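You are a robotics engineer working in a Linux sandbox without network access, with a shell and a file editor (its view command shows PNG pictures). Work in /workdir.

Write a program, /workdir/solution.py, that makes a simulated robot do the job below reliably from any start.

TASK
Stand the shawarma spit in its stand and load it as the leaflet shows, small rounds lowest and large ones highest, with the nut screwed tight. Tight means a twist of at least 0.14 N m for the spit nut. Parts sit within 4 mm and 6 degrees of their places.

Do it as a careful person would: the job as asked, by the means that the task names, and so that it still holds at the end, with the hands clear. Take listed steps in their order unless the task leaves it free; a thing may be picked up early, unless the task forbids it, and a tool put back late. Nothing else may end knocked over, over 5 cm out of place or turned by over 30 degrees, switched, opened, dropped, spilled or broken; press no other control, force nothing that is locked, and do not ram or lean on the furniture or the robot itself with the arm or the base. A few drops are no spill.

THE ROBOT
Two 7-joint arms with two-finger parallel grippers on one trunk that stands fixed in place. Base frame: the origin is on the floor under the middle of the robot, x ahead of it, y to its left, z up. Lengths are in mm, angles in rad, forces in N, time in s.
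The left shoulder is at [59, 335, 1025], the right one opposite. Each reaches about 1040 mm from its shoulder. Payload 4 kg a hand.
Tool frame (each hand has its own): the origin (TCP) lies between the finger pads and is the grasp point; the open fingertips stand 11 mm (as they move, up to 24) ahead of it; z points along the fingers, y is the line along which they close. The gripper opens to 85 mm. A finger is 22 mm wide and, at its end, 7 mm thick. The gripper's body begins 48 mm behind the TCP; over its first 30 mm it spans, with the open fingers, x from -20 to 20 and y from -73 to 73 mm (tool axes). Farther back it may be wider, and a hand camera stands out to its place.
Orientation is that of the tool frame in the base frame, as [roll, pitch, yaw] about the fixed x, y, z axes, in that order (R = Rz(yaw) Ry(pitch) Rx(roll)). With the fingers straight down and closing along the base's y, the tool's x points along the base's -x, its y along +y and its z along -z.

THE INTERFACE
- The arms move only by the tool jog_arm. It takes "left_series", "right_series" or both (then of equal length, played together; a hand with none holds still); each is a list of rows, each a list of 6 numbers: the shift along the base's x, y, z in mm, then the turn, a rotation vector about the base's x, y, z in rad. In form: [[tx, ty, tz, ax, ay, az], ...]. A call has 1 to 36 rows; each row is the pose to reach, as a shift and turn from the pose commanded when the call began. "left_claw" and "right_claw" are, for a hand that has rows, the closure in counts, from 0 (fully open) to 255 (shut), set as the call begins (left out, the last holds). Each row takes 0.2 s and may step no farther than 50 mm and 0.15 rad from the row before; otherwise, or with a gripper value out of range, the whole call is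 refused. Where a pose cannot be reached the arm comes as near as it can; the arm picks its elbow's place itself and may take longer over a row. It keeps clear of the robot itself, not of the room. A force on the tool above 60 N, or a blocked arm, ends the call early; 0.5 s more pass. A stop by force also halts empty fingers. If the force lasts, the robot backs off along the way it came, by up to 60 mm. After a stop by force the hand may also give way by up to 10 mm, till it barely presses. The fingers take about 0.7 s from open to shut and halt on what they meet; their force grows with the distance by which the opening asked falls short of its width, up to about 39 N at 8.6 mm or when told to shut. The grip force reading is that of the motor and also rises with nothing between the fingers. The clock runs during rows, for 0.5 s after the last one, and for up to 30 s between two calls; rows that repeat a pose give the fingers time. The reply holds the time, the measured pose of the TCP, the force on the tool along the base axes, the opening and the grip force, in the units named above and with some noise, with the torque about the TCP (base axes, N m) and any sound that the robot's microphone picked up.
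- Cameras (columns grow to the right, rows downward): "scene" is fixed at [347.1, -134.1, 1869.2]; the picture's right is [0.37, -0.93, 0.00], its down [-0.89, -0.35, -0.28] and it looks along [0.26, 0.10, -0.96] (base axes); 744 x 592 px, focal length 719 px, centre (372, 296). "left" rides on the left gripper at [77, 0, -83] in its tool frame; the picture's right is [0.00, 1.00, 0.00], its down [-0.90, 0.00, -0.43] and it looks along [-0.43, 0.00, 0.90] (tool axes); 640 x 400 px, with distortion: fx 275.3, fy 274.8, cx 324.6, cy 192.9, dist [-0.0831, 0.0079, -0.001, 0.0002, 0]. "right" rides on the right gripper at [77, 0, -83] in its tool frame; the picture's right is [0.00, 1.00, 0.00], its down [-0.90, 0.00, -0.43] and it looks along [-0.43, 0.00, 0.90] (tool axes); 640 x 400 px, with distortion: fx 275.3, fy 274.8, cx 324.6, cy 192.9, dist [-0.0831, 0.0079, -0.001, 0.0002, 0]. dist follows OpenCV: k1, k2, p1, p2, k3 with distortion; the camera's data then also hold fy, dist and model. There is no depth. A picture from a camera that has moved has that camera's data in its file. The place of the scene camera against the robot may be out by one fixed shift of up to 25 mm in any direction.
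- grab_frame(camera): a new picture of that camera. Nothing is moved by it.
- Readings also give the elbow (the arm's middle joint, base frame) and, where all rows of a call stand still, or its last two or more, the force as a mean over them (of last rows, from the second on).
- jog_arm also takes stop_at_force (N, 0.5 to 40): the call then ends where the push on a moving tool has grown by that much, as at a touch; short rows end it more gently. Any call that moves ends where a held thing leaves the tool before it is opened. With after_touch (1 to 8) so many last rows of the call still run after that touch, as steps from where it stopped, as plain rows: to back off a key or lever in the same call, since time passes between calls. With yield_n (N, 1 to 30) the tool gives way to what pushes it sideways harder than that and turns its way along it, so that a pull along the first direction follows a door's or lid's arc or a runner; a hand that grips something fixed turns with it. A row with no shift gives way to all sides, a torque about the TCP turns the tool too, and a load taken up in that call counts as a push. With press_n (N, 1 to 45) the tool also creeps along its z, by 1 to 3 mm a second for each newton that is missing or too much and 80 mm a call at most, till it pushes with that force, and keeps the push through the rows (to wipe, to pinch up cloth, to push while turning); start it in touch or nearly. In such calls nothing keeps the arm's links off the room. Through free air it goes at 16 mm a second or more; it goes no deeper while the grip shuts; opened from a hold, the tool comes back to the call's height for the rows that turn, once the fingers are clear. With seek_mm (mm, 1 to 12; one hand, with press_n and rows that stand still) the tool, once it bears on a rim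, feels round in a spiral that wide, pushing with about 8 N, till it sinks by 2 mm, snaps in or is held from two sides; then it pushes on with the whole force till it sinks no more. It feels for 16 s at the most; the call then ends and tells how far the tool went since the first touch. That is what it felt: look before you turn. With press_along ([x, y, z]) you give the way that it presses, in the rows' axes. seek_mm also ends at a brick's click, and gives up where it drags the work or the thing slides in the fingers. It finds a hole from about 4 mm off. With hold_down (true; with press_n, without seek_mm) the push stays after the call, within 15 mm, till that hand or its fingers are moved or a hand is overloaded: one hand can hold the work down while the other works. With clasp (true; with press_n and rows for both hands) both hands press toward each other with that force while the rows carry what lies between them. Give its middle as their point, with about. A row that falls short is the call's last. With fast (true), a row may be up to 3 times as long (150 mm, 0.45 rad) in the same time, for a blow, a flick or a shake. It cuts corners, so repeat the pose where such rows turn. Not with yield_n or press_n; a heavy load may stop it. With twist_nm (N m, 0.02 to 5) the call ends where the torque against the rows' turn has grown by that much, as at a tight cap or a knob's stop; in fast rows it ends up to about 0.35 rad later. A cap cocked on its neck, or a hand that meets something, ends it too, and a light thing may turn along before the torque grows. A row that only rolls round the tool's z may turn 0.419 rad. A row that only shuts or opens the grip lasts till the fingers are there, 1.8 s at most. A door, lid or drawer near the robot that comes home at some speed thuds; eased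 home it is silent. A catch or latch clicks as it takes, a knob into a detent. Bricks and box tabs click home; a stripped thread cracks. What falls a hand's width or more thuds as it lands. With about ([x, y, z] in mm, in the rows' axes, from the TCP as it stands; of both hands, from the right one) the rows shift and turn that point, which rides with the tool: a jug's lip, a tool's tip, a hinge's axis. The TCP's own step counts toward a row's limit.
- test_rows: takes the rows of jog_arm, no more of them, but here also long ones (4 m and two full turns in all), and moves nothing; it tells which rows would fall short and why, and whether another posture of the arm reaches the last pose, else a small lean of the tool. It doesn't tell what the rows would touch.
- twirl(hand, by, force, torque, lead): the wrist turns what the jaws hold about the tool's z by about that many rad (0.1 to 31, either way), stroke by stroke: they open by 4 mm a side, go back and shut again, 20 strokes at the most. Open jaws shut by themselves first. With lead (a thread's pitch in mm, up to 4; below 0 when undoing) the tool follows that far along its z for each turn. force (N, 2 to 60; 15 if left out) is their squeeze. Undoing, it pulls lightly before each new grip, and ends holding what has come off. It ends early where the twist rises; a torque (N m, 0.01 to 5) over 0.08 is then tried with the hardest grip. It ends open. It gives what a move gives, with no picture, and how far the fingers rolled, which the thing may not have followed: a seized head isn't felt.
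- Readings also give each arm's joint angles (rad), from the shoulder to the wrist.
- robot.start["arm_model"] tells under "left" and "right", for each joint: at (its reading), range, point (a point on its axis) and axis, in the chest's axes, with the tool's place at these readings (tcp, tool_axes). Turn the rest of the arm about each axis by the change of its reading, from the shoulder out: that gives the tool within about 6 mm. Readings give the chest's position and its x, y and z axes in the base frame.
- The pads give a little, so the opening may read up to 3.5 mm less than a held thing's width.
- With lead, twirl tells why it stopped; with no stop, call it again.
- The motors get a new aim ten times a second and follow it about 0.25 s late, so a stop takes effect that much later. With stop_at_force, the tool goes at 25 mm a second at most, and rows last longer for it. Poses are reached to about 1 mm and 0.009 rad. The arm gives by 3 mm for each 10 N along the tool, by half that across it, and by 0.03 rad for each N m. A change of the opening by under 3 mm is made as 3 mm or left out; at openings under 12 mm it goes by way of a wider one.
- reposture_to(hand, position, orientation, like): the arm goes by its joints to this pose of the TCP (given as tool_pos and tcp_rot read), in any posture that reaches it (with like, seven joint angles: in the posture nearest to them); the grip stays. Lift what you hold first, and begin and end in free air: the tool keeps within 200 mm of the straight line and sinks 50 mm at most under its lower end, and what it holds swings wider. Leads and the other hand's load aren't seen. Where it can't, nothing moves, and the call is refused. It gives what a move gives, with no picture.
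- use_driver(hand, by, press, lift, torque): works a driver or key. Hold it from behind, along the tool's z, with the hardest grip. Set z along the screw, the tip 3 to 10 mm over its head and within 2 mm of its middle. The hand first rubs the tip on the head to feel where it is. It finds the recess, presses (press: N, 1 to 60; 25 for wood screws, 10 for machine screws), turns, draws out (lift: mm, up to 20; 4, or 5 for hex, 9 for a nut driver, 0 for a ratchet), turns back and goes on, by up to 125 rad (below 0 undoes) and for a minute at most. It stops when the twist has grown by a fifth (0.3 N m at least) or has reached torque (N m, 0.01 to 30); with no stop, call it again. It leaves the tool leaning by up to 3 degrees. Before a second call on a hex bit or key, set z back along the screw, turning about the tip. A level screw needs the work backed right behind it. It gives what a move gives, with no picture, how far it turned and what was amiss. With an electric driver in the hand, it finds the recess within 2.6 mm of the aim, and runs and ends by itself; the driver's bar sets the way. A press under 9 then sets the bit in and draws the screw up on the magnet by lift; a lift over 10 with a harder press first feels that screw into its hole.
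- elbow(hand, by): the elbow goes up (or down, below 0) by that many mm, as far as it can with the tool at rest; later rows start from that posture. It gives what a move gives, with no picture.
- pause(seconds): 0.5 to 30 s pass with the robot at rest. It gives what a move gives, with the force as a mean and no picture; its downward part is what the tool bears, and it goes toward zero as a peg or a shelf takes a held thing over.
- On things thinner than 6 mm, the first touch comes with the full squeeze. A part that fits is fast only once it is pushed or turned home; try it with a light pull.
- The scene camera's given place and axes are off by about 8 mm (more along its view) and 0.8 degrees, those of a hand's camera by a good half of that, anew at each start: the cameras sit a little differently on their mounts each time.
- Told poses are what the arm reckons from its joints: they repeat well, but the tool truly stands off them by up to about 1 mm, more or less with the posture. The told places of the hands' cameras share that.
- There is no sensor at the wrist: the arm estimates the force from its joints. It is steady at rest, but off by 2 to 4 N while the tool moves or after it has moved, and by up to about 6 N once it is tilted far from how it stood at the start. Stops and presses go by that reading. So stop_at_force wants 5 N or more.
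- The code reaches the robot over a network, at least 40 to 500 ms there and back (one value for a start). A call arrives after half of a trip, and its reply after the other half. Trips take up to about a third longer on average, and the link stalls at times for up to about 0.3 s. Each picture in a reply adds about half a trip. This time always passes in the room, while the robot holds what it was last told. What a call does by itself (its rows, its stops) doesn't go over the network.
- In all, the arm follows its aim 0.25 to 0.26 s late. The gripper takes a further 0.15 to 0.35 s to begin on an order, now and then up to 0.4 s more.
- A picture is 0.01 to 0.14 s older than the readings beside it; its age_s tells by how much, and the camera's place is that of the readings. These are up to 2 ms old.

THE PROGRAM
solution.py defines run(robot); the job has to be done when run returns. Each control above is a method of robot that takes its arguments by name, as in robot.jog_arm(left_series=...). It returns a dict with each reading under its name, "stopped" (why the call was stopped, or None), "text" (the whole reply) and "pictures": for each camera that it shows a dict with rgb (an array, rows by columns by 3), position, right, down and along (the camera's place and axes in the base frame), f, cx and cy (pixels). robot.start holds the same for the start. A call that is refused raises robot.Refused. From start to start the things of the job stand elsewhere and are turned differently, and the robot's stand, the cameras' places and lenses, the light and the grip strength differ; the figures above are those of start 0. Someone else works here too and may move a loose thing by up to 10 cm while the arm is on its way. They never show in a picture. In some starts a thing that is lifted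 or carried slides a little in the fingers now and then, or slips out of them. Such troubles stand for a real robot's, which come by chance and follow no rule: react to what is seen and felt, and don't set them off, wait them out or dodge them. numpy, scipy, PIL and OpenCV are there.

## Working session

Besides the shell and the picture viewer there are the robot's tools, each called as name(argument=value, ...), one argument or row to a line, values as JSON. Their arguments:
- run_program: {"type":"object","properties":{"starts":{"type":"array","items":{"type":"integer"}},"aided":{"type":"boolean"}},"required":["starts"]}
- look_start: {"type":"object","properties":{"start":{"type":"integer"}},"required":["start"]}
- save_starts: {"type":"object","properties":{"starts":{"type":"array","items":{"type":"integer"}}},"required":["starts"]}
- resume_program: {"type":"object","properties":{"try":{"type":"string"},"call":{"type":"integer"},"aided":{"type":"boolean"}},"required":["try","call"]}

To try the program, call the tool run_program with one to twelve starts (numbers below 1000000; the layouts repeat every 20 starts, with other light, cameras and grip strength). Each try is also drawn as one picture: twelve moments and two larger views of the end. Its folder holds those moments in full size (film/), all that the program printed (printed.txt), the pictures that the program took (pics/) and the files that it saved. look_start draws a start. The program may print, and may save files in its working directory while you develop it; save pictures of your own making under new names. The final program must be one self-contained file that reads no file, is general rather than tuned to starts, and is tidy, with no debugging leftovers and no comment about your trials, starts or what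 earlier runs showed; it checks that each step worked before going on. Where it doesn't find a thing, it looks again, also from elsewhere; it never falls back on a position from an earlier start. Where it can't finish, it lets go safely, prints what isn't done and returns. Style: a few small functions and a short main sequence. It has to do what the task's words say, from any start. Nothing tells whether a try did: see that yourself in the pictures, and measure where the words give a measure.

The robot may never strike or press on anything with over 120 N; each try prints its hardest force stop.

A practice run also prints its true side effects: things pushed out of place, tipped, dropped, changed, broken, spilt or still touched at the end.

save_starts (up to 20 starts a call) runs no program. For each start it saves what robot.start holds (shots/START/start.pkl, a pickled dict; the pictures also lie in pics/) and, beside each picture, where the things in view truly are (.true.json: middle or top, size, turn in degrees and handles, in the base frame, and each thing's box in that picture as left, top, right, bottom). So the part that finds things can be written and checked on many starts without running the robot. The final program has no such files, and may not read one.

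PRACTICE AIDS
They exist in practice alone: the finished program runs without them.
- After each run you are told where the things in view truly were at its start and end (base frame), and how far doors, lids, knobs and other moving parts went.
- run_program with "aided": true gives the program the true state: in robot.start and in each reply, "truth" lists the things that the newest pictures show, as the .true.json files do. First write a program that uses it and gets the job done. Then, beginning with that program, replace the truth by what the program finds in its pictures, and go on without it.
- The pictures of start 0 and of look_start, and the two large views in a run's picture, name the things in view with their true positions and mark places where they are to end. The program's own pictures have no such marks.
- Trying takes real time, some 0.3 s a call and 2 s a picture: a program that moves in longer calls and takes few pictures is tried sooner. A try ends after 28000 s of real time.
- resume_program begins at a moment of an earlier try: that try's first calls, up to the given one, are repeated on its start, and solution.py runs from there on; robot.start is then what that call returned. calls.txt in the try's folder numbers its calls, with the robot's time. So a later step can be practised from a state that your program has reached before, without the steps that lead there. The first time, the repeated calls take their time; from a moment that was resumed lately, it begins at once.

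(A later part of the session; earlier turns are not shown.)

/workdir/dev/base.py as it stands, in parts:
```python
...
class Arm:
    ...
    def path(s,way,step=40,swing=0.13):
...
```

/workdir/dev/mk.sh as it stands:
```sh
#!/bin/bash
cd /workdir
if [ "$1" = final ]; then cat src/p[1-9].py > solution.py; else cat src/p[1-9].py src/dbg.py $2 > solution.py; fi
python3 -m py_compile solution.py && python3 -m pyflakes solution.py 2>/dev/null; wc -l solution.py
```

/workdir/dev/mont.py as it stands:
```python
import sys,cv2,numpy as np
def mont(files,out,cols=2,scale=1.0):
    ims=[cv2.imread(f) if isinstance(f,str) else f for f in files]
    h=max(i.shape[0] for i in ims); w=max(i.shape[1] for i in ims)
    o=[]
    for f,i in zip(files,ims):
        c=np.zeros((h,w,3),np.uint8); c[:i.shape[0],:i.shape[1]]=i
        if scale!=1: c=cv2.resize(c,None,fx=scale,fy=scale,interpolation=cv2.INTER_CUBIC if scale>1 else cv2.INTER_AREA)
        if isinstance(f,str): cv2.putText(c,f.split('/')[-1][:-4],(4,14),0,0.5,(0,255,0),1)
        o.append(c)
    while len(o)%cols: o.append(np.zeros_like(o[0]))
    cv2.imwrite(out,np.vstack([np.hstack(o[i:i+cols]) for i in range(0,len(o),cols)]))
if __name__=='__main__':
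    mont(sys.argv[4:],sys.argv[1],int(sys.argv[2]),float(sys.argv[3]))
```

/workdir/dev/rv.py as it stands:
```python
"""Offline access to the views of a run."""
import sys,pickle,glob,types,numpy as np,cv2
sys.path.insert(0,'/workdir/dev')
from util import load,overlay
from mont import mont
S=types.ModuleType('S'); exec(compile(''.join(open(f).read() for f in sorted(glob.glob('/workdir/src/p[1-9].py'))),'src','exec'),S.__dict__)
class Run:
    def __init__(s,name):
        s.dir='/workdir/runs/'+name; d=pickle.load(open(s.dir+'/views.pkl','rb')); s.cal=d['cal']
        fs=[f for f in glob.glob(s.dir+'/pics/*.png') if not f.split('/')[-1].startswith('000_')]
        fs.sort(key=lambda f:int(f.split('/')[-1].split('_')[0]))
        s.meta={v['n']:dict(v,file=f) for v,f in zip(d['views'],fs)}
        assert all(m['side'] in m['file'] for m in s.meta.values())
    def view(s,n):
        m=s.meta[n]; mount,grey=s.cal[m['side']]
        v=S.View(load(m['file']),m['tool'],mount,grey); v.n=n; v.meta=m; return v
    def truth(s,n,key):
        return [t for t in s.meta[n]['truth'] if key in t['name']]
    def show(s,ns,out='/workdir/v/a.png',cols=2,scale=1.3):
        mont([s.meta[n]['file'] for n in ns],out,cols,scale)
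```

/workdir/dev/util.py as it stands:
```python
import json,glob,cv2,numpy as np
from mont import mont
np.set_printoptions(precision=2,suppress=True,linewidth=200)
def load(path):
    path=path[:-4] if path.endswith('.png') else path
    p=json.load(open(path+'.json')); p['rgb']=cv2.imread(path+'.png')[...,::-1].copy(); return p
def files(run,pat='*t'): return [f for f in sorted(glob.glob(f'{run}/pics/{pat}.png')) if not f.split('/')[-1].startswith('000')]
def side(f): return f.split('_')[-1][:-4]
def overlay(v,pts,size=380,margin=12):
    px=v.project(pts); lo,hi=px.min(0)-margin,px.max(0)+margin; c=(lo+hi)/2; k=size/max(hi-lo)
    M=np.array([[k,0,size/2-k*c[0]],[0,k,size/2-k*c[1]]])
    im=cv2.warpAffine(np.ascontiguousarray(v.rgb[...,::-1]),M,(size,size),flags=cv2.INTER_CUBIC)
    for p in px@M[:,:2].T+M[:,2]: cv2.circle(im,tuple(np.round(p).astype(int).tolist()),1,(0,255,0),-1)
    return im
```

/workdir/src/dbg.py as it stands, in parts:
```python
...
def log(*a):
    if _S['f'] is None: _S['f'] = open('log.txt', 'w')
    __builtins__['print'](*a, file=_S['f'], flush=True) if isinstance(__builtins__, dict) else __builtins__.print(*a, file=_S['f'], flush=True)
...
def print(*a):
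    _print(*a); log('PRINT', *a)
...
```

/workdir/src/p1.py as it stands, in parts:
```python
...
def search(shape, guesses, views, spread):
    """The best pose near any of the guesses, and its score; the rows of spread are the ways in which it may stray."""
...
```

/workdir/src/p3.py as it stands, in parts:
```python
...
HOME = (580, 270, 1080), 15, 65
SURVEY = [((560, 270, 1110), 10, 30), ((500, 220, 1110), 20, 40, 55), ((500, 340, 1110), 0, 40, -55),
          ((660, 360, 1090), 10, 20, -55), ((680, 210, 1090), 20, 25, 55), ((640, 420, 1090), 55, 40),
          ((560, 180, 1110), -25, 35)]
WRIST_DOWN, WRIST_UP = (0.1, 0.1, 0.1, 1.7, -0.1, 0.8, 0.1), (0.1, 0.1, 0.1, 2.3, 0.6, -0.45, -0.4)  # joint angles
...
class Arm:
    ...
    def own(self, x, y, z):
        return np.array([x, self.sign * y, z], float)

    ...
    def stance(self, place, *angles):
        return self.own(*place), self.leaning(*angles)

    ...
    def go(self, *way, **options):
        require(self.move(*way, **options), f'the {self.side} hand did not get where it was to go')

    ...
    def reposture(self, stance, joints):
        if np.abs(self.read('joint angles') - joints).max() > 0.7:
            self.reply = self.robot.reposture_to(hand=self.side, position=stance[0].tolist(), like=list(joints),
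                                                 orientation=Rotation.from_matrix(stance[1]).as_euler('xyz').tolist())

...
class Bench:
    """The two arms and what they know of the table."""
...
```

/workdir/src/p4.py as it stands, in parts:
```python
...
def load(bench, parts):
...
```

```bash
cd /workdir && grep -l "found no way" runs/01[45]*/log.txt; for f in $(grep -l "found no way" runs/01[45]*/log.txt); do grep -B1 -m1 Traceback $f | head -1 | cut -c1-200; grep "reposture" $f | grep " rep " | cut -c1-150; done
cat > dev/n3.py <<'EOF'

def _run0(robot):
    bench = Bench(robot)
    for arm in bench.arms:
        arm.go((arm.own(420, 330, 1150), arm.axes)); arm.reposture(arm.stance(*HOME), WRIST_UP)
    def rep(arm, st, q):
        for k in range(4):
            try:
                arm.reposture(st, q); return
            except robot.Refused as e:
                log('REFUSED', k, e)
    for arm in bench.arms:
        for k in range(4):
            rep(arm, arm.stance(*SURVEY[0]), WRIST_DOWN)
            arm.go(*[arm.stance(*s) for s in SURVEY[1:] + SURVEY[:1]])
            rep(arm, arm.stance(*HOME), WRIST_UP)
        log('JOG')
        for k in range(3):
            arm.go(arm.stance((580, 335, 1080), 0, 70)); arm.go(arm.stance((560, 335, 1110), 0, 30)); arm.go(arm.stance(*SURVEY[0]))
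            if k: arm.go(*[arm.stance(*s) for s in SURVEY[1:] + SURVEY[:1]])
            arm.go(arm.stance((560, 335, 1110), 0, 30)); arm.go(arm.stance((580, 335, 1080), 0, 70)); arm.go(arm.stance(*HOME))
EOF
dev/mk.sh dev dev/n3.py
```

```text
runs/015_start2/log.txt
runs/015_start3/log.txt
runs/015_start6/log.txt
runs/015_start8/log.txt
 416  864.5 jog survey:546             l [ 560.1  269.7 1110.2] F [-1.  1. -1.] w 84.7 0.1 q [ 0.8  0.1  0.8  1.7 -0.2  0.9  0.3] 
   2   11.2 rep reposture:524          l [ 559.9  270.1 1109.9] F [ 0. -1. -1.] w 85.3 0.0 q [ 0.1  0.1 -0.   1.7 -0.1  0.8  0.1] 
  18   42.3 rep reposture:524          l [ 579.7  270.  1079.6] F [-0. -0.  0.] w 85.3 0.1 q [ 0.1  0.1  0.2  2.3  0.7 -0.5 -0.5] 
  20   52.6 rep reposture:524          r [ 559.9 -269.5 1109.6] F [-1.  1. -1.] w 85.3 0.0 q [ 0.1  0.1  0.   1.7 -0.1  0.8  0.1] 
  36   83.7 rep reposture:524          r [ 580.  -269.8 1080.6] F [ 1. -1. -1.] w 85.3 0.1 q [ 0.1  0.1  0.1  2.3  0.7 -0.5 -0.5] 
  80  191.9 rep reposture:524          r [ 580.  -270.1 1080. ] F [-0. -1. -1.] w 85.3 0.0 q [ 0.1  0.1  0.2  2.3  0.7 -0.5 -0.5] 
 103  243.0 rep reposture:524          r [ 579.9 -270.1 1080. ] F [ 1. -0. -0.] w 84.7 0.0 q [ 0.1  0.1  0.1  2.3  0.7 -0.5 -0.5] 
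 145  334.3 rep reposture:524          r [ 579.8 -270.1 1079.7] F [ 0.  0. -1.] w 29.9 0.0 q [ 0.   0.1  0.1  2.3  0.7 -0.5 -0.5] 
 165  378.8 rep reposture:524          r [ 580.4 -269.7 1079.7] F [ 0. -1. -2.] w 29.9 0.1 q [ 0.1  0.1  0.2  2.3  0.7 -0.5 -0.5] 
 187  427.5 rep reposture:524          r [ 579.8 -270.6 1080.3] F [-2. -0. -1.] w 84.7 0.1 q [ 0.   0.1  0.1  2.3  0.7 -0.5 -0.5] 
 269  602.5 rep reposture:524          l [ 580.3  270.5 1079.2] F [ 2. -1. -3.] w 29.9 0.2 q [ 0.   0.1  0.1  2.3  0.7 -0.5 -0.5] 
 401  838.5 rep reposture:524          l [ 560.   270.5 1110.2] F [-2.  2. -1.] w 84.7 0.0 q [ 0.2  0.1  0.1  1.7 -0.1  0.8  0.1] 
 481  960.7 jog survey:546             r [ 559.8 -269.7 1109.7] F [-0.  1. -0.] w 85.0 0.0 q [ 0.8  0.1  0.8  1.7 -0.2  0.8  0.2] 
   2   11.0 rep reposture:524          l [ 559.5  270.3 1110. ] F [0. 0. 1.] w 85.0 0.0 q [ 0.1  0.1  0.   1.7 -0.1  0.8  0.1] 
  18   37.9 rep reposture:524          l [ 579.5  269.3 1079.7] F [-1. -2.  2.] w 85.0 0.1 q [ 0.1  0.1  0.1  2.3  0.7 -0.5 -0.5] 
  20   50.7 rep reposture:524          r [ 560.  -269.9 1109.9] F [ 1. -0.  0.] w 85.0 0.0 q [ 0.2  0.1  0.1  1.7 -0.1  0.8  0.1] 
  36   79.3 rep reposture:524          r [ 580.4 -269.4 1079.9] F [ 1. -1. -1.] w 85.0 0.0 q [ 0.1  0.1  0.1  2.3  0.7 -0.5 -0.5] 
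  79  173.6 rep reposture:524          r [ 580.2 -269.9 1080.3] F [ 0. -1. -1.] w 85.0 0.1 q [ 0.1  0.1  0.1  2.3  0.7 -0.5 -0.5] 
 100  216.3 rep reposture:524          r [ 580.7 -269.9 1080. ] F [-1. -0. -2.] w 85.0 0.1 q [ 0.1  0.1  0.2  2.3  0.7 -0.5 -0.5] 
 114  243.2 rep reposture:524          l [ 560.5  269.9 1110.4] F [-0.  1.  2.] w 85.0 0.1 q [ 0.1  0.1  0.   1.7 -0.1  0.8  0.1] 
 130  270.1 rep reposture:524          l [ 579.9  269.9 1080. ] F [-2.  1.  3.] w 85.0 0.0 q [ 0.   0.1  0.1  2.3  0.7 -0.5 -0.5] 
 132  279.6 rep reposture:524          r [ 560.3 -270.  1110.1] F [ 1. -0. -0.] w 85.0 0.0 q [ 0.2  0.1  0.1  1.7 -0.1  0.8  0.1] 
 148  309.2 rep reposture:524          r [ 580.  -270.3 1080.3] F [ 2. -1. -1.] w 85.0 0.1 q [ 0.   0.1  0.1  2.3  0.7 -0.5 -0.5] 
 193  404.2 rep reposture:524          r [ 579.9 -270.2 1080.5] F [ 1.  2. -3.] w 85.0 0.0 q [ 0.1  0.1  0.2  2.3  0.7 -0.5 -0.5] 
 255  524.6 rep reposture:524          r [ 580.1 -269.5 1080.1] F [ 1. -1. -2.] w 84.6 0.1 q [ 0.1  0.1  0.2  2.3  0.7 -0.5 -0.5] 
 279  567.8 rep reposture:524          l [ 579.8  269.6 1079.9] F [-1. -0.  2.] w 85.0 0.1 q [ 0.   0.1  0.1  2.3  0.7 -0.5 -0.5] 
 334  671.4 rep reposture:524          l [ 560.3  269.9 1110.9] F [-1.  1.  1.] w 84.6 0.1 q [ 0.2  0.1  0.1  1.7 -0.1  0.8  0.1] 
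 350  698.1 rep reposture:524          l [ 579.7  270.2 1080.8] F [-1.  1.  3.] w 84.6 0.0 q [-0.   0.1  0.   2.3  0.7 -0.5 -0.5] 
 352  706.4 rep reposture:524          r [ 560.  -269.6 1109.8] F [ 0. -1. -0.] w 85.0 0.0 q [ 0.1  0.1 -0.   1.7 -0.   0.8  0.1] 
 368  733.6 rep reposture:524          r [ 580.2 -269.4 1079.9] F [ 1.  1. -1.] w 85.0 0.2 q [ 0.1  0.1  0.1  2.3  0.7 -0.5 -0.5] 
 372  747.8 rep reposture:524          l [ 559.6  269.1 1109.8] F [-0.  1.  0.] w 84.6 0.0 q [ 0.2  0.1  0.1  1.7 -0.1  0.8  0.1] 
 388  774.4 rep reposture:524          l [ 579.9  270.3 1080.5] F [-2.  1.  2.] w 84.6 0.1 q [ 0.1  0.1  0.1  2.3  0.7 -0.5 -0.5] 
 390  785.1 rep reposture:524          r [ 560.2 -270.2 1109.9] F [-1. -0. -0.] w 85.0 0.0 q [ 0.2  0.1  0.1  1.7 -0.1  0.8  0.1] 
 406  812.2 rep reposture:524          r [ 580.1 -270.1 1080.2] F [ 1. -1. -2.] w 85.0 0.1 q [ 0.   0.1  0.1  2.3  0.7 -0.5 -0.5] 
 410  826.3 rep reposture:524          l [ 560.3  270.6 1109.9] F [-1.  0.  1.] w 84.6 0.0 q [ 0.1  0.1  0.   1.7 -0.1  0.8  0.1] 
 426  853.0 rep reposture:524          l [ 580.   269.6 1079.6] F [-0.  1.  2.] w 84.6 0.0 q [ 0.   0.1  0.1  2.3  0.7 -0.5 -0.5] 
 428  862.4 rep reposture:524          r [ 560.4 -270.1 1110.1] F [ 0.  0. -1.] w 85.0 0.1 q [ 0.2  0.1  0.1  1.7 -0.1  0.8  0.1] 
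 444  889.0 rep reposture:524          r [ 579.8 -270.  1079.3] F [-0. -0. -1.] w 85.0 0.1 q [ 0.1  0.1  0.2  2.3  0.7 -0.5 -0.5] 
 448  903.3 rep reposture:524          l [ 559.9  269.3 1110.3] F [-0.  2.  2.] w 84.6 0.0 q [ 0.1  0.1  0.1  1.7 -0.1  0.8  0.1] 
 464  930.2 rep reposture:524          l [ 579.5  269.9 1080.2] F [-1.  1.  2.] w 84.6 0.0 q [ 0.   0.1  0.1  2.3  0.7 -0.5 -0.5] 
 466  938.6 rep reposture:524          r [ 559.4 -269.6 1109.6] F [-0. -2. -2.] w 85.0 0.0 q [ 0.2  0.1  0.1  1.7 -0.1  0.8  0.1] 
 428  846.6 jog survey:540             r [ 420.3 -329.3 1150.9] F [3. 2. 2.] w 85.3 0.0 q [-0.  -0.5  0.3  2.4  2.  -0.5 -1.6] 
   2   11.1 rep reposture:524          l [ 559.9  269.9 1110.1] F [ 0.  1. -2.] w 85.3 0.0 q [ 0.   0.1 -0.   1.7 -0.1  0.8  0.1] 
  18   40.2 rep reposture:524          l [ 579.9  269.9 1079.5] F [-0.  2. -1.] w 85.3 0.1 q [ 0.1  0.1  0.2  2.3  0.7 -0.5 -0.5] 
  20   51.1 rep reposture:524          r [ 559.6 -269.7 1109.7] F [0. 0. 1.] w 85.3 0.0 q [ 0.1  0.1  0.   1.7 -0.   0.8  0.1] 
  36   80.5 rep reposture:524          r [ 579.5 -269.7 1079.3] F [ 3. -0.  2.] w 85.3 0.0 q [ 0.1  0.1  0.2  2.3  0.7 -0.5 -0.5] 
  82  189.1 rep reposture:524          r [ 580.1 -269.9 1080.4] F [2. 0. 2.] w 85.3 0.0 q [ 0.1  0.1  0.1  2.3  0.7 -0.5 -0.5] 
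 126  285.4 rep reposture:524          r [ 579.8 -270.1 1080.2] F [1. 0. 1.] w 58.4 0.2 q [ 0.1  0.1  0.2  2.3  0.7 -0.5 -0.5] 
 149  331.9 rep reposture:524          r [ 580.3 -270.  1080.5] F [3. 0. 2.] w 84.8 0.1 q [ 0.1  0.1  0.1  2.3  0.7 -0.5 -0.5] 
 213  462.8 rep reposture:524          r [ 580.  -269.8 1080.2] F [ 2. -0. -0.] w 85.3 0.0 q [ 0.1  0.1  0.1  2.3  0.7 -0.5 -0.5] 
 236  508.9 rep reposture:524          l [ 579.7  270.3 1080.1] F [ 0.  1. -2.] w 85.3 0.0 q [-0.   0.1  0.   2.3  0.7 -0.5 -0.5] 
 318  667.0 rep reposture:524          r [ 580.  -269.8 1080.6] F [2. 0. 2.] w 70.0 0.0 q [ 0.   0.1  0.1  2.3  0.7 -0.5 -0.5] 
 407  800.6 rep reposture:524          l [ 580.   269.8 1080. ] F [-0.  1. -2.] w 27.6 29.3 q [-0.   0.1  0.1  2.3  0.7 -0.5 -0.5] 
 411  813.8 rep reposture:524          l [ 559.8  269.5 1109.5] F [-0.  1. -1.] w 85.3 0.1 q [ 0.1  0.1  0.   1.7 -0.1  0.8  0.1] 
 427  844.4 rep reposture:524          l [ 580.2  269.9 1079.7] F [ 1.  2. -2.] w 85.3 0.0 q [ 0.1  0.1  0.1  2.3  0.7 -0.5 -0.5] 
 534  950.6 jog survey:540             l [ 419.3  330.  1149.5] F [-2.  0. -3.] w 85.1 0.0 q [-0.2 -0.5  0.3  2.4  1.9 -0.6 -1.5] 
   2   10.7 rep reposture:524          l [ 560.2  269.9 1109.7] F [-3.  1. -2.] w 85.1 0.0 q [ 0.1  0.1 -0.   1.7 -0.   0.8  0.1] 
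  18   36.0 rep reposture:524          l [ 579.9  270.  1080.1] F [-4.  5. -2.] w 85.1 0.0 q [ 0.1  0.1  0.2  2.3  0.7 -0.5 -0.5] 
  20   48.4 rep reposture:524          r [ 560.3 -269.7 1109.6] F [-1. -0. -1.] w 85.1 0.1 q [ 0.2  0.1  0.1  1.7 -0.1  0.8  0.1] 
  36   74.3 rep reposture:524          r [ 579.9 -270.5 1080. ] F [ 1.  4. -2.] w 85.1 0.1 q [ 0.1  0.1  0.2  2.3  0.7 -0.5 -0.5] 
  81  166.9 rep reposture:524          r [ 580.2 -270.4 1079.6] F [ 1.  4. -2.] w 85.1 0.0 q [ 0.1  0.1  0.2  2.3  0.7 -0.5 -0.5] 
 102  207.7 rep reposture:524          r [ 579.7 -270.  1080.1] F [ 2.  4. -1.] w 85.1 0.1 q [ 0.1  0.1  0.2  2.3  0.7 -0.5 -0.5] 
 146  292.2 rep reposture:524          r [ 579.7 -270.  1079.5] F [ 1.  3. -1.] w 85.1 0.1 q [ 0.1  0.1  0.2  2.3  0.7 -0.5 -0.5] 
 218  418.0 rep reposture:524          r [ 580.3 -269.9 1080.6] F [ 2.  4. -0.] w 84.9 0.0 q [ 0.   0.1  0.1  2.3  0.7 -0.5 -0.5] 
 287  536.5 rep reposture:524          l [ 580.3  269.7 1079.7] F [-5.  3. -5.] w 29.9 0.0 q [ 0.   0.1  0.1  2.3  0.7 -0.5 -0.5] 
 417  725.4 rep reposture:524          l [ 579.9  270.2 1079.8] F [-3.  4. -2.] w 27.1 25.8 q [-0.   0.1  0.1  2.3  0.7 -0.5 -0.5] 
 421  737.2 rep reposture:524          l [ 560.5  270.1 1109.1] F [-1.  0. -1.] w 85.1 0.0 q [ 0.2  0.1  0.1  1.7 -0.1  0.8  0.1] 
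 437  762.9 rep reposture:524          l [ 579.7  269.8 1080.4] F [-3.  2. -2.] w 85.1 0.1 q [ 0.   0.1  0.1  2.3  0.7 -0.5 -0.5] 
 439  773.8 rep reposture:524          r [ 560.3 -270.1 1110. ] F [-0.  1.  0.] w 85.1 0.0 q [ 0.1  0.1  0.1  1.7 -0.1  0.8  0.1] 
 455  800.7 rep reposture:524          r [ 580.3 -270.1 1080.2] F [ 2.  3. -0.] w 85.1 0.1 q [ 0.   0.1  0.1  2.3  0.7 -0.5 -0.5] 
 459  811.7 rep reposture:524          l [ 560.   269.8 1109.3] F [-3.  4. -1.] w 85.1 0.0 q [ 0.1  0.1  0.   1.7 -0.1  0.8  0.1] 
 475  838.5 rep reposture:524          l [ 579.6  269.6 1080.7] F [-3.  4. -5.] w 85.1 0.1 q [ 0.1  0.1  0.1  2.3  0.7 -0.5 -0.5] 
 477  847.1 rep reposture:524          r [ 560.3 -270.3 1110.1] F [1. 0. 1.] w 85.1 0.0 q [ 0.1  0.1  0.   1.7 -0.1  0.8  0.1] 
 493  872.5 rep reposture:524          r [ 579.6 -270.  1079.3] F [ 1.  2. -0.] w 85.1 0.1 q [ 0.1  0.1  0.1  2.3  0.7 -0.5 -0.5] 
 497  884.5 rep reposture:524          l [ 560.3  270.  1110.2] F [-2.  3. -3.] w 85.1 0.0 q [ 0.2  0.1  0.1  1.7 -0.1  0.8  0.1] 
 513  910.1 rep reposture:524          l [ 580.5  269.8 1079.7] F [-2.  4. -4.] w 85.1 0.1 q [ 0.1  0.1  0.2  2.3  0.7 -0.5 -0.5] 
 515  918.5 rep reposture:524          r [ 560.6 -270.5 1109.9] F [-2.  0.  1.] w 85.1 0.1 q [ 0.1  0.1  0.   1.7 -0.1  0.8  0.1] 
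 531  946.1 rep reposture:524          r [ 579.5 -269.7 1080. ] F [ 2.  3. -0.] w 85.1 0.0 q [ 0.1  0.1  0.1  2.3  0.7 -0.5 -0.5] 
915 solution.py
```

run_program(
  starts=[2],
)

```text
start 2: the program ran to its end; ended at 373 s after 82 calls; force stops 0; side effects: none; picture: runs/018_start2/film.png
truly, at the start (base frame, mm): shawarma spit middle [625.0, 170.0, 877.0], turned -90.0 degrees; foot plate middle [760.0, -194.0, 787.0], turned 90.0 degrees; small chicken round middle [760.0, 286.0, 789.0], turned 90.0 degrees; small chicken round middle [760.0, -286.0, 789.0], turned 90.0 degrees; fat round middle [760.0, 194.0, 794.0], turned 90.0 degrees; medium chicken round middle [760.0, 240.0, 799.0], turned 180.0 degrees; medium chicken round middle [760.0, -148.0, 799.0], turned 180.0 degrees; medium chicken round middle [760.0, -378.0, 799.0], turned 180.0 degrees; fat round middle [760.0, -332.0, 794.0], turned 90.0 degrees; large chicken round middle [760.0, 332.0, 809.0], turned 90.0 degrees; large chicken round middle [760.0, 148.0, 809.0], turned 90.0 degrees; large chicken round middle [760.0, -240.0, 809.0], turned 90.0 degrees; onion half middle [519.0, -137.0, 750.0], turned -59.0 degrees; cored tomato middle [617.0, -241.0, 757.0], turned -98.0 degrees; top collar middle [518.0, -336.0, 746.0], turned -79.0 degrees; spit nut middle [554.0, 189.0, 747.0], turned -99.0 degrees
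truly, at the end (base frame, mm): shawarma spit middle [625.0, 170.0, 877.0], turned -90.0 degrees; foot plate middle [760.0, -194.0, 787.0], turned 90.0 degrees; small chicken round middle [760.0, 286.0, 789.0], turned 90.0 degrees; small chicken round middle [760.0, -286.0, 789.0], turned 90.0 degrees; fat round middle [760.0, 194.0, 794.0], turned 90.0 degrees; medium chicken round middle [760.0, 240.0, 799.0], turned 180.0 degrees; medium chicken round middle [760.0, -148.0, 799.0], turned 180.0 degrees; medium chicken round middle [760.0, -378.0, 799.0], turned 180.0 degrees; fat round middle [760.0, -332.0, 794.0], turned 90.0 degrees; large chicken round middle [760.0, 332.0, 809.0], turned 90.0 degrees; large chicken round middle [760.0, 148.0, 809.0], turned 90.0 degrees; large chicken round middle [760.0, -240.0, 809.0], turned 90.0 degrees; onion half middle [519.0, -137.0, 750.0], turned -59.0 degrees; cored tomato middle [617.0, -241.0, 757.0], turned -98.0 degrees; top collar middle [518.0, -336.0, 746.0], turned -79.0 degrees; spit nut middle [554.0, 189.0, 747.0], turned -99.0 degrees
```

```bash
cd /workdir && sed -e 's/F \[[^]]*\] w [0-9.]* [0-9.]*//' runs/018_start2/log.txt | grep -v "jog _run0:90[0-9] .*XXXX" | cut -c1-130 | head -100
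```

```text
   1    1.9 jog _run0:899              l [ 419.9  330.6 1150.4]  q [-0.5  0.1 -0.6  1.4  0.1  1.6  3.1] 
   2   13.1 rep reposture:524          l [ 580.2  270.  1079.8]  q [ 0.   0.1  0.1  2.3  0.7 -0.5 -0.5] 
   3   14.8 jog _run0:899              r [ 419.6 -330.7 1150.2]  q [-1.   0.3 -1.4  1.4  0.3  1.7  2.8] 
   4   25.2 rep reposture:524          r [ 580.2 -270.1 1080. ]  q [-0.   0.1  0.1  2.3  0.7 -0.5 -0.5] 
   5   30.0 rep reposture:524          l [ 560.4  270.4 1110.2]  q [ 0.1  0.1 -0.   1.7 -0.1  0.8  0.1] 
   6   38.1 jog _run0:909              l [ 671.4  269.8 1089.6]  q [ 0.4  0.5  0.6  1.2 -0.4  1.2  0.3] 
   7   46.8 jog _run0:909              l [ 560.   254.6 1110.3]  q [ 0.9  0.1  0.9  1.7 -0.1  0.8  0. ] 
   8   48.0 jog _run0:909              l [ 560.5  270.3 1110. ]  q [ 0.8  0.1  0.8  1.7 -0.2  0.9  0.2] 
   9   52.9 rep reposture:524          l [ 580.   269.9 1079.8]  q [ 0.1  0.1  0.2  2.3  0.7 -0.5 -0.5] 
  10   57.7 rep reposture:524          l [ 559.7  269.6 1109.4]  q [ 0.1  0.1  0.   1.7 -0.1  0.8  0.1] 
  11   65.7 jog _run0:909              l [ 673.9  259.8 1090.9]  q [ 0.4  0.5  0.6  1.2 -0.5  1.2  0.2] 
  12   74.5 jog _run0:909              l [ 559.8  270.  1109.7]  q [ 0.8  0.1  0.8  1.7 -0.2  0.9  0.3] 
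  13   79.3 rep reposture:524          l [ 580.   270.3 1079.5]  q [ 0.1  0.1  0.1  2.3  0.7 -0.5 -0.5] 
  14   84.1 rep reposture:524          l [ 560.7  269.7 1109.9]  q [ 0.1  0.1  0.   1.7 -0.   0.8  0.1] 
  15   92.4 jog _run0:909              l [ 672.8  259.7 1090.2]  q [ 0.4  0.5  0.6  1.2 -0.5  1.2  0.2] 
  16  101.2 jog _run0:909              l [ 559.5  270.6 1109.8]  q [ 0.8  0.1  0.8  1.7 -0.2  0.8  0.2] 
  17  106.2 rep reposture:524          l [ 580.2  269.9 1080. ]  q [ 0.1  0.1  0.2  2.3  0.7 -0.5 -0.5] 
  18  111.0 rep reposture:524          l [ 559.6  270.2 1110.4]  q [ 0.1  0.1 -0.   1.7 -0.1  0.8  0.1] 
  19  119.1 jog _run0:909              l [ 674.1  260.  1090.5]  q [ 0.4  0.5  0.6  1.2 -0.5  1.2  0.2] 
  20  127.9 jog _run0:909              l [ 559.4  269.3 1109. ]  q [ 0.8  0.1  0.8  1.7 -0.2  0.8  0.2] 
  21  132.7 rep reposture:524          l [ 579.7  269.8 1079.8]  q [ 0.1  0.1  0.2  2.3  0.7 -0.5 -0.5] 
JOG
  22  134.4 jog _run0:913              l [ 580.3  335.8 1080.5]  q [ 0.2  0.1  0.2  2.4  0.1 -0.6 -0.1] 
  23  137.3 jog _run0:913              l [ 559.5  333.9 1109.9]  q [ 0.5  0.1  0.6  1.7 -0.1  0.8  0.1] 
  24  138.5 jog _run0:913              l [ 561.1  269.9 1109.6]  q [ 0.5  0.1  0.5  1.7 -0.1  0.9  0.2] 
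  25  139.8 jog _run0:915              l [ 559.3  336.3 1110.6]  q [ 0.5  0.1  0.5  1.7 -0.1  0.8  0.1] 
  26  142.2 jog _run0:915              l [ 580.4  334.1 1079.8]  q [ 0.6  0.1  0.6  2.4  0.2 -0.6 -0.2] 
  27  143.7 jog _run0:915              l [ 580.   270.2 1080.2]  q [ 0.4  0.1  0.5  2.3  0.8 -0.5 -0.6] 
  28  145.1 jog _run0:913              l [ 579.4  335.3 1079.1]  q [ 0.5  0.1  0.6  2.4  0.2 -0.6 -0.2] 
  29  147.8 jog _run0:913              l [ 560.3  334.7 1110.2]  q [ 1.   0.1  1.1  1.7 -0.2  0.9  0.2] 
  30  149.1 jog _run0:913              l [ 559.7  270.  1110.4]  q [ 1.   0.1  1.   1.7 -0.3  0.9  0.3] 
  31  157.4 jog _run0:914              l [ 673.3  259.8 1089.5]  q [ 2.6 -0.6  2.2  1.2  0.5  1.2 -0.4] 
  32  166.0 jog _run0:914              l [ 559.9  270.9 1110.6]  q [ 2.  -0.4  1.6  1.7  0.6  1.  -0.4] 
  33  167.2 jog _run0:915              l [ 560.4  334.1 1109.8]  q [ 1.9 -0.4  1.6  1.7  0.6  0.9 -0.5] 
  34  171.1 jog _run0:915              l [ 579.8  335.2 1079.5]  q [ 2.1 -1.1  1.2  2.4  2.2  1.4 -1.6] 
  35  172.5 jog _run0:915              l [ 580.5  269.9 1080.6]  q [ 2.1 -1.1  1.1  2.3  2.   1.2 -1.4] 
  36  173.9 jog _run0:913              l [ 579.5  335.3 1080.1]  q [ 2.1 -1.1  1.2  2.4  2.2  1.4 -1.6] 
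  37  176.0 jog _run0:913              l [ 560.1  334.6 1109.9]  q [ 2.2 -0.9  1.1  1.7  1.2  1.5 -0.9] 
  38  177.2 jog _run0:913              l [ 559.9  269.8 1109.8]  q [ 2.3 -0.9  1.1  1.7  1.2  1.5 -0.9] 
  39  185.3 jog _run0:914              l [ 673.5  260.9 1090.1]  q [ 2.6 -1.   1.3  1.2  1.3  1.6 -0.8] 
  40  193.3 jog _run0:914              l [ 559.5  269.4 1111. ]  q [ 2.1 -0.6  1.4  1.7  0.9  1.2 -0.7] 
  41  194.6 jog _run0:915              l [ 560.   335.5 1109.2]  q [ 2.  -0.6  1.4  1.7  0.9  1.2 -0.8] 
  42  197.3 jog _run0:915              l [ 580.7  334.6 1080.1]  q [ 1.9 -0.7  1.5  2.4  2.4  1.  -2.1] 
  43  198.9 jog _run0:915              l [ 579.9  269.4 1080.1]  q [ 1.9 -0.7  1.4  2.3  2.3  0.6 -1.9] 
  44  203.7 rep reposture:524          r [ 559.9 -269.8 1109.7]  q [ 0.1  0.1  0.1  1.7 -0.1  0.8  0.1] 
  45  211.8 jog _run0:909              r [ 672.9 -260.4 1090.1]  q [ 0.4  0.5  0.6  1.2 -0.5  1.2  0.2] 
  46  220.6 jog _run0:909              r [ 560.6 -269.5 1110.6]  q [ 0.7  0.1  0.7  1.7 -0.2  0.8  0.2] 
  47  225.4 rep reposture:524          r [ 580.1 -270.1 1080.4]  q [ 0.   0.1  0.1  2.3  0.7 -0.5 -0.5] 
  48  230.2 rep reposture:524          r [ 559.6 -269.7 1110. ]  q [ 0.1  0.1 -0.   1.7 -0.   0.8  0.1] 
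  49  238.3 jog _run0:909              r [ 673.9 -260.7 1090.1]  q [ 0.4  0.5  0.6  1.2 -0.5  1.2  0.2] 
  50  247.2 jog _run0:909              r [ 559.7 -269.7 1109.9]  q [ 0.8  0.1  0.8  1.7 -0.2  0.9  0.2] 
  51  252.0 rep reposture:524          r [ 579.8 -269.9 1079.6]  q [ 0.   0.1  0.1  2.3  0.7 -0.5 -0.5] 
  52  256.8 rep reposture:524          r [ 560.1 -269.9 1110.3]  q [ 0.1  0.1  0.   1.7 -0.1  0.8  0.1] 
  53  264.9 jog _run0:909              r [ 672.9 -260.  1089.9]  q [ 0.4  0.5  0.6  1.2 -0.5  1.2  0.2] 
  54  273.7 jog _run0:909              r [ 560.8 -270.  1110.3]  q [ 0.8  0.1  0.8  1.7 -0.2  0.8  0.3] 
  55  278.5 rep reposture:524          r [ 579.6 -269.5 1079.6]  q [ 0.1  0.1  0.1  2.3  0.7 -0.5 -0.5] 
  56  283.5 rep reposture:524          r [ 560.1 -269.6 1109.8]  q [ 0.1  0.1  0.   1.7 -0.1  0.8  0.1] 
  57  291.5 jog _run0:909              r [ 673.1 -260.  1090. ]  q [ 0.4  0.5  0.6  1.2 -0.4  1.2  0.2] 
  58  300.3 jog _run0:909              r [ 560.5 -270.5 1111. ]  q [ 0.8  0.1  0.8  1.7 -0.2  0.9  0.3] 
  59  305.2 rep reposture:524          r [ 580.2 -269.5 1079.9]  q [ 0.1  0.1  0.2  2.3  0.7 -0.5 -0.5] 
JOG
  60  306.7 jog _run0:913              r [ 579.9 -335.9 1080.1]  q [ 0.2  0.1  0.3  2.4  0.1 -0.6 -0.1] 
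  61  310.2 jog _run0:913              r [ 559.4 -334.2 1110.2]  q [ 0.7  0.1  0.8  1.7 -0.2  0.8  0.2] 
  62  311.5 jog _run0:913              r [ 560.7 -270.  1109.9]  q [ 0.8  0.1  0.7  1.7 -0.2  0.9  0.2] 
  63  312.7 jog _run0:915              r [ 559.  -335.8 1109.8]  q [ 0.7  0.1  0.8  1.7 -0.2  0.8  0.2] 
  64  315.1 jog _run0:915              r [ 580.5 -334.5 1079.3]  q [ 0.6  0.1  0.6  2.4  0.2 -0.6 -0.2] 
  65  316.6 jog _run0:915              r [ 580.6 -269.6 1080.7]  q [ 0.3  0.1  0.4  2.3  0.7 -0.5 -0.6] 
  66  318.1 jog _run0:913              r [ 579.3 -335.3 1080. ]  q [ 0.4  0.1  0.5  2.4  0.1 -0.6 -0.1] 
  67  320.6 jog _run0:913              r [ 560.2 -334.9 1110.6]  q [ 0.7  0.1  0.8  1.7 -0.2  0.8  0.1] 
  68  321.8 jog _run0:913              r [ 560.2 -270.1 1109.4]  q [ 0.7  0.1  0.7  1.7 -0.2  0.8  0.2] 
  69  330.8 jog _run0:914              r [ 672.  -270.3 1090.3]  q [ 2.6 -0.6  2.2  1.2  0.5  1.2 -0.3] 
  70  339.2 jog _run0:914              r [ 559.6 -254.4 1109.9]  q [ 2.1 -0.3  1.7  1.7  0.6  0.9 -0.6] 
  71  340.2 jog _run0:914              r [ 560.2 -270.1 1109.6]  q [ 2.  -0.4  1.6  1.7  0.6  0.9 -0.5] 
  72  341.5 jog _run0:915              r [ 560.1 -334.8 1110.7]  q [ 1.9 -0.4  1.6  1.7  0.6  1.  -0.5] 
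  73  345.3 jog _run0:915              r [ 580.3 -335.4 1079.5]  q [ 2.1 -1.1  1.2  2.4  2.2  1.5 -1.6] 
  74  346.7 jog _run0:915              r [ 579.6 -270.3 1080.2]  q [ 2.1 -1.1  1.1  2.3  2.   1.2 -1.4] 
  75  348.2 jog _run0:913              r [ 579.9 -335.7 1080.4]  q [ 2.1 -1.1  1.2  2.4  2.2  1.4 -1.6] 
  76  350.3 jog _run0:913              r [ 560.  -334.7 1109.6]  q [ 2.2 -0.9  1.1  1.7  1.2  1.5 -1. ] 
  77  351.5 jog _run0:913              r [ 559.8 -269.2 1109.7]  q [ 2.3 -0.9  1.1  1.7  1.2  1.5 -0.9] 
  78  359.6 jog _run0:914              r [ 673.4 -260.6 1089.8]  q [ 2.6 -1.   1.3  1.2  1.3  1.6 -0.8] 
  79  367.6 jog _run0:914              r [ 560.4 -270.3 1110.9]  q [ 2.1 -0.6  1.4  1.7  0.9  1.2 -0.7] 
  80  368.9 jog _run0:915              r [ 560.2 -334.4 1108.9]  q [ 2.  -0.6  1.4  1.7  0.9  1.2 -0.8] 
  81  371.5 jog _run0:915              r [ 579.8 -335.2 1080.2]  q [ 1.9 -0.7  1.5  2.4  2.4  1.  -2.1] 
  82  373.0 jog _run0:915              r [ 580.4 -269.4 1080.5]  q [ 1.9 -0.7  1.4  2.3  2.3  0.6 -1.8] 
```

```bash
cd /workdir && for s in 5 7 8; do grep -v "^STOPPED\|^laid\|^lift\|^mid\|^take" runs/013_start$s/log.txt | sed -e 's/ M \[[^]]*\]//' | cut -c1-130 | head -34; done
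```

```text
medium lies ([556.0, 378.0, 747.0], 0, -138.0)
in l 47.8 [577.  407.2 766.6] e [-0.1 -0.1  0.1] F [0.5, -0.4, 1.4] w 59.1 0.1
   depth 3.9463167634385172 ([556.0, 378.0, 747.0], 0, -138.0)
pinch l 49.8 [577.2 407.1 767.6] e [ 0.1 -0.2  0.6] F [-0.1, -1.6, 2.3] w 46.5 8.1
    ([558.0, 379.0, 747.0], 1, -138.0)
   lifted 4 8 ([559.0, 380.0, 777.0], 0, -138.0)
   mid ([589.0, -1.0, 999.0], 0, -138.0)
took r 66.5 [550.2 -38.7 998.7] e [0. 0. 0.] F [-1.1, 2.6, 1.1] w 13.2 12.3
   given ([591.0, -2.0, 986.0], 27, -141.0) [550.2 -38.7 998.7]
large lies ([447.0, 200.0, 755.0], 8, -140.0)
in l 106.8 [473.  230.3 768.9] e [0. 0. 0.] F [1.2, -0.6, 0.6] w 69.7 0.6
   depth -0.8522409704658003 ([447.0, 199.0, 755.0], 7, -140.0)
pinch l 108.7 [472.3 230.4 772.1] e [-0.7  0.1  2.7] F [0.8, -0.8, 6.7] w 57.1 15.0
    ([451.0, 201.0, 755.0], 7, -141.0)
   lifted 4 8 ([446.0, 199.0, 755.0], 7, -140.0)
large lies ([446.0, 199.0, 755.0], 7, -140.0)
in l 119.1 [471.7 229.6 768.5] e [0. 0. 0.] F [0.9, 0.3, 0.4] w 69.7 0.8
   depth -0.452240970465823 ([446.0, 199.0, 755.0], 7, -140.0)
pinch l 121.0 [471.  229.  771.9] e [-0.7 -0.6  2.9] F [-0.2, -0.8, 7.1] w 57.1 17.3
    ([450.0, 200.0, 755.0], 6, -141.0)
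   lifted 3 8 ([437.0, 195.0, 748.0], 1, -140.0)
large lies ([437.0, 195.0, 747.0], 0, -140.0)
in l 129.9 [460.9 224.8 769.5] e [-0.2  0.1 -0. ] F [1.5, 0.2, 0.0] w 69.7 0.0
   depth 4.026366118811893 ([437.0, 195.0, 747.0], 0, -140.0)
pinch l 132.0 [460.8 224.7 770.6] e [-0.3  0.   0.6] F [1.1, 0.0, 0.7] w 55.7 6.3
    ([439.0, 196.0, 747.0], 0, -140.0)
   lifted 4 0 ([439.0, 196.0, 775.0], 1, -140.0)
   mid ([591.0, 2.0, 1000.0], 1, -140.0)
took r 150.5 [546.1 -43.3 999.7] e [ 0.2  0.  -0.4] F [-1.3, 1.8, 2.8] w 13.2 19.2
   given ([594.0, 0.0, 984.0], 28, -144.0) [546.1 -43.3 999.7]
small lies ([598.0, 389.0, 747.0], 0, -141.0)
in l 50.2 [614.9 416.  768.4] e [ 0.1  0.1 -0.2] F [-1.7, 2.3, -1.0] w 49.1 0.0
   depth 4.237163845661257 ([598.0, 389.0, 747.0], 0, -141.0)
pinch l 53.6 [614.7 416.  769.3] e [-0.1  0.1  0.2] F [-1.0, 2.2, -0.6] w 36.4 9.7
    ([600.0, 391.0, 747.0], 0, -141.0)
   lifted 4 8 ([601.0, 391.0, 777.0], 0, -141.0)
   mid ([589.0, 0.0, 998.0], 4, -139.0)
took r 72.5 [558.4 -31.3 998.1] e [0. 0. 0.] F [0.0, 0.8, 3.0] w 9.9 0.1
   given ([615.0, 25.0, 767.0], 180, 162.0) [558.4 -31.3 998.1]
fat lies ([765.0, 191.0, 794.0], 96, 90.0)
in l 117.3 [794.  228.4 830.7] e [0. 0. 0.] F [-2.3, 4.4, 9.9] w 56.4 6.9
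   depth -59.0604781195226 ([765.0, 191.0, 794.0], 95, 90.0)
pinch l 120.9 [794.8 226.3 834.5] e [0. 0. 0.] F [-0.1, 1.5, 1.7] w 39.5 0.1
    ([765.0, 190.0, 794.0], 96, 90.0)
   lifted 4 8 ([765.0, 191.0, 794.0], 95, 90.0)
   mid ([765.0, 191.0, 794.0], 95, 90.0)
foot lies ([669.0, -469.0, 782.0], 90, 165.0)
in r 48.4 [ 692.6 -495.9  838.2] e [0. 0. 0.] F [0.7, 1.8, 3.0] w 52.9 0.6
   depth -73.18941677795203 ([670.0, -469.0, 782.0], 90, 165.0)
pinch r 50.4 [ 693.1 -496.   841.6] e [ 0.5 -0.1  2.9] F [2.1, 2.0, 6.4] w 32.0 0.5
    ([674.0, -472.0, 782.0], 92, 174.0)
   lifted 4 8 ([613.0, -454.0, 782.0], 90, 165.0)
   mid ([590.0, -448.0, 782.0], 90, 165.0)
large lies ([439.0, -369.0, 747.0], 180, 135.0)
in r 89.3 [ 464.5 -400.5  764.3] e [-0.2 -0.2  0.3] F [0.9, 2.2, 5.2] w 69.2 0.1
   depth 3.7477590295342225 ([439.0, -369.0, 747.0], 180, 135.0)
pinch r 91.3 [ 464.  -399.5  765.6] e [-0.7  0.8  1.1] F [-1.2, 3.3, 7.2] w 55.9 3.7
    ([442.0, -371.0, 747.0], 180, 135.0)
   lifted 4 8 ([442.0, -372.0, 774.0], 180, 134.0)
   mid ([590.0, 1.0, 1001.0], 180, 134.0)
took l 107.6 [ 544.1   46.8 1000.5] e [ 0.   0.1 -0.1] F [-2.3, 3.4, -2.6] w 8.7 0.1
   given ([760.0, 148.0, 809.0], 90, 90.0) [ 544.1   46.8 1000.5]
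```

```bash
cd /workdir && cat > dev/slides.py <<'EOF'
import sys,pickle,glob,re,numpy as np
np.set_printoptions(precision=1,suppress=True)
for d in sorted(sum([glob.glob('/workdir/runs/'+p) for p in sys.argv[1:]],[])):
    try: V=pickle.load(open(d+'/views.pkl','rb'))['views']
    except: continue
    M={v['n']:v for v in V}; out=[]; last=None
    for l in open(d+'/log.txt'):
        if l.startswith('PRINT'): out.append('!'+l[6:].strip())
        m=re.match(r'\s+see find_held:\d+\s+(.*?) \[.*score \S+ \[(\d+)(?:, (\d+))?\].*true (\[.*?\]) tilt (\d+)',l)
        if not m: continue
        c=np.array(eval(m[4])); vs=[M[int(k)] for k in m.groups()[1:3] if k]
        v=min(vs,key=lambda v:np.linalg.norm(v['tool']-c)); rel=(c-v['tool'])@v['axes']
        R={'foot':41,'small':42.5,'fat':47.5,'medium':52.5,'large':62.5}.get(m[1].split()[0])
        dev=rel-([0,0,R-.5] if R else [-5,0,17])
        if np.linalg.norm(dev)>4 and (last is None or np.linalg.norm(dev-last)>2): out.append(f'{m[1]} n{m[2]} dev {dev} tilt {m[5]}')
        last=dev
    print(d.split('/')[-1],'; '.join(out))
EOF
python3 dev/slides.py '014*' '015*'
```

```text
014_start0 !the spit does not go into the stand - not done: foot plate, small round, small round, fat round, medium round, medium round, medium round, fat round, large round, large round, large round, onion half, tomato, top collar, spit nut
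014_start2 !the large round is not to be seen; large round n378 dev [ 1.5 -1.   4.4] tilt 1; !the large round is not to be seen; !the large round is not to be seen; !the large round is not to be seen; !the large round is not to be seen; !the large round is not to be seen; !the large round is not on the spit - not done: large round, onion half, tomato, top collar, spit nut
014_start4 !the spit is not down in its socket - not done: foot plate, small round, small round, fat round, medium round, medium round, medium round, fat round, large round, large round, large round, onion half, tomato, top collar, spit nut
014_start5 large round n304 dev [-2.4 -0.8 -3.4] tilt 1; tomato n383 dev [ 4.1 -1.  -3.3] tilt 1; !the tip of the spit is not to be seen; !the tip of the spit is not to be seen; tomato n491 dev [ 7.2 -0.7 -6.2] tilt 164; !the tip of the spit is not to be seen; tomato n546 dev [ 4.8 -0.5 -4.3] tilt 180; !the tip of the spit is not to be seen; !the tip of the spit is not to be seen; !the tomato is not on the spit - not done: tomato, top collar, spit nut
015_start0 medium round n187 dev [-4.6  0.6 -0.5] tilt 1; fat round n231 dev [-8.6  0.3  4.4] tilt 1; tomato n336 dev [ 3.9 -0.6 -4.5] tilt 0; !the spit nut does not go onto the spit; !the fingers missed the nut; !the left hand did not get where it was to go - not done: spit nut
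015_start1 fat round n142 dev [-2.4  0.8  4. ] tilt 1; medium round n186 dev [-3.4  0.3  2.6] tilt 1; large round n250 dev [-3.  -0.   2.7] tilt 0; !the right hand did not get where it was to go; tomato n387 dev [ 2.2 -1.1 -3.5] tilt 0; !the top collar is not to be seen; !the top collar is not to be seen; !the top collar is not to be seen; !the top collar is not to be seen; !the top collar is not to be seen; !the top collar is not on the spit - not done: top collar, spit nut
015_start2 small round n112 dev [ 3.  -0.9  3.6] tilt 1; tomato n317 dev [ 3.3 -0.  -3. ] tilt 0; !the spit nut does not go onto the spit
015_start3 !the left hand did not get where it was to go; fat round n178 dev [-2.8  0.8  3.7] tilt 0; fat round n264 dev [-3.2  0.9  3.8] tilt 1; !the left hand did not get where it was to go; !the large round is not to be seen; !the large round is not to be seen; !the large round is not to be seen
015_start6 tomato n326 dev [ 3.2 -0.7 -3.9] tilt 0; !the spit nut does not go onto the spit
015_start7 small round n110 dev [ 4.1 -0.8  3.4] tilt 1; fat round n216 dev [-3.4  0.1  2.3] tilt 1; large round n259 dev [-3.8  0.4  3.3] tilt 0; tomato n320 dev [ 3.9 -0.1 -2.6] tilt 0; !the spit nut does not go onto the spit; !the spit nut is not to be seen; !the spit nut is not to be seen; !the spit nut is not to be seen; !the spit nut is not to be seen; !the spit nut is not on the spit - not done: spit nut
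015_start8 fat round n233 dev [-1.6  0.6  6.6] tilt 0; large round n254 dev [-4.3  1.  -1.2] tilt 1; large round n295 dev [-6.3  0.6 -0.3] tilt 1; tomato n336 dev [ 4.7  0.4 -5.5] tilt 0; !the spit nut does not go onto the spit; !the spit nut is not to be seen; !the spit nut is not to be seen; !the spit nut is not to be seen
015_start9 fat round n151 dev [-8.6  0.2  4.7] tilt 1; medium round n174 dev [-3.2  0.   2.6] tilt 1; medium round n254 dev [-1.9 -0.4  4.1] tilt 1; top collar n402 dev [-2.6 -1.3  3.1] tilt 0; !the top collar does not go onto the spit; !the left hand did not get where it was to go; !the left hand did not get where it was to go - not done: top collar, spit nut
```

```bash
cd /workdir && python3 - <<'EOF'
import re,glob
for d in sorted(glob.glob('runs/015_*')):
    name=None; out=[]
    for l in open(d+'/log.txt'):
        m=re.match(r'\s+see find_again:\d+\s+(.*?) \[',l)
        if m: name=m[1].split()[0][:3] if 'spit' not in m[1] else 'nut'
        m=re.search(r'jog (take:684|stand_spit:625)\s+(\w).* w (\S+) (\S+) q',l)
        if m: out.append(f"{name if 'take' in m[1] else 'spit'}/{m[2]} {m[3]} {m[4]}")
    seen=set(); o2=[]
    for o in out:
        if o.split()[0][:3] in seen and not o.startswith('tom'): continue
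        seen.add(o.split()[0][:3]); o2.append(o)
    print(d[-1],' | '.join(o2))
EOF
python3 - <<'EOF'
import sys; sys.path.insert(0,'/workdir/dev')
from rv import *
r=Run('015_start3'); print([ (n,m['where']) for n,m in r.meta.items() if 300<n<345])
r.show([336,340,342,344],scale=1.25)
EOF
```

```text
0 spit/l 9.5 38.9 | foo/r 6.0 38.2 | sma/r 13.3 11.3 | fat/r 13.3 9.6 | med/l 13.3 12.9 | lar/r 13.3 16.3 | oni/r 53.6 12.4 | tom/r 52.9 8.1 | top/r 34.9 38.5 | nut/l 27.5 38.6
1 spit/l 9.7 33.8 | foo/r 6.0 34.1 | sma/l 13.2 11.5 | fat/r 13.2 6.3 | med/l 13.2 12.3 | lar/r 13.2 15.4 | oni/r 53.2 7.3 | tom/r 51.9 4.0 | tom/r 52.4 5.8
2 spit/l 9.6 41.4 | foo/r 6.1 41.3 | sma/r 13.3 12.4 | fat/r 13.3 11.7 | med/r 13.3 18.3 | lar/r 13.3 19.7 | oni/r 52.5 7.0 | tom/r 52.5 7.4 | top/r 36.0 41.6 | nut/l 27.5 42.2
3 spit/l 9.8 35.1 | foo/r 5.9 34.3 | sma/r 13.3 16.5 | fat/r 13.3 10.4 | med/l 13.3 15.3 | lar/r 13.3 22.1
6 spit/l 9.7 30.1 | foo/r 6.0 29.7 | sma/l 13.2 13.1 | fat/r 13.2 8.3 | med/l 13.2 13.3 | lar/r 13.2 13.8 | oni/r 53.6 9.4 | tom/r 52.4 5.5 | top/r 35.6 30.2 | nut/l 27.6 29.8
7 spit/l 9.6 26.4 | foo/r 6.0 26.2 | sma/r 13.3 15.5 | fat/r 13.3 10.8 | med/l 13.5 15.4 | lar/r 13.3 15.5 | oni/r 53.3 10.0 | tom/r 52.8 9.4 | top/r 34.8 26.5 | nut/l 28.1 26.7
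8 spit/l 9.7 25.7 | foo/r 6.0 25.6 | sma/r 13.1 9.2 | fat/r 13.1 7.6 | med/l 13.1 10.5 | lar/r 13.1 14.5 | oni/r 53.6 11.8 | tom/r 52.4 6.6 | top/r 35.6 26.3 | nut/l 27.1 25.7
9 spit/l 9.6 22.7 | foo/r 6.1 22.4 | sma/r 13.4 9.6 | fat/r 13.4 6.6 | med/l 13.4 9.6 | lar/r 13.4 13.2 | oni/r 53.1 8.0 | tom/r 52.8 6.8 | top/r 34.9 22.6
[(305, 'take:678'), (306, 'take:678'), (311, 'thread:720'), (312, 'thread:720'), (319, 'on_stack:753'), (320, 'on_stack:753'), (324, 'take:678'), (325, 'take:678'), (336, 'survey:545'), (338, 'survey:545'), (340, 'survey:545'), (342, 'survey:545'), (344, 'survey:545')]
```

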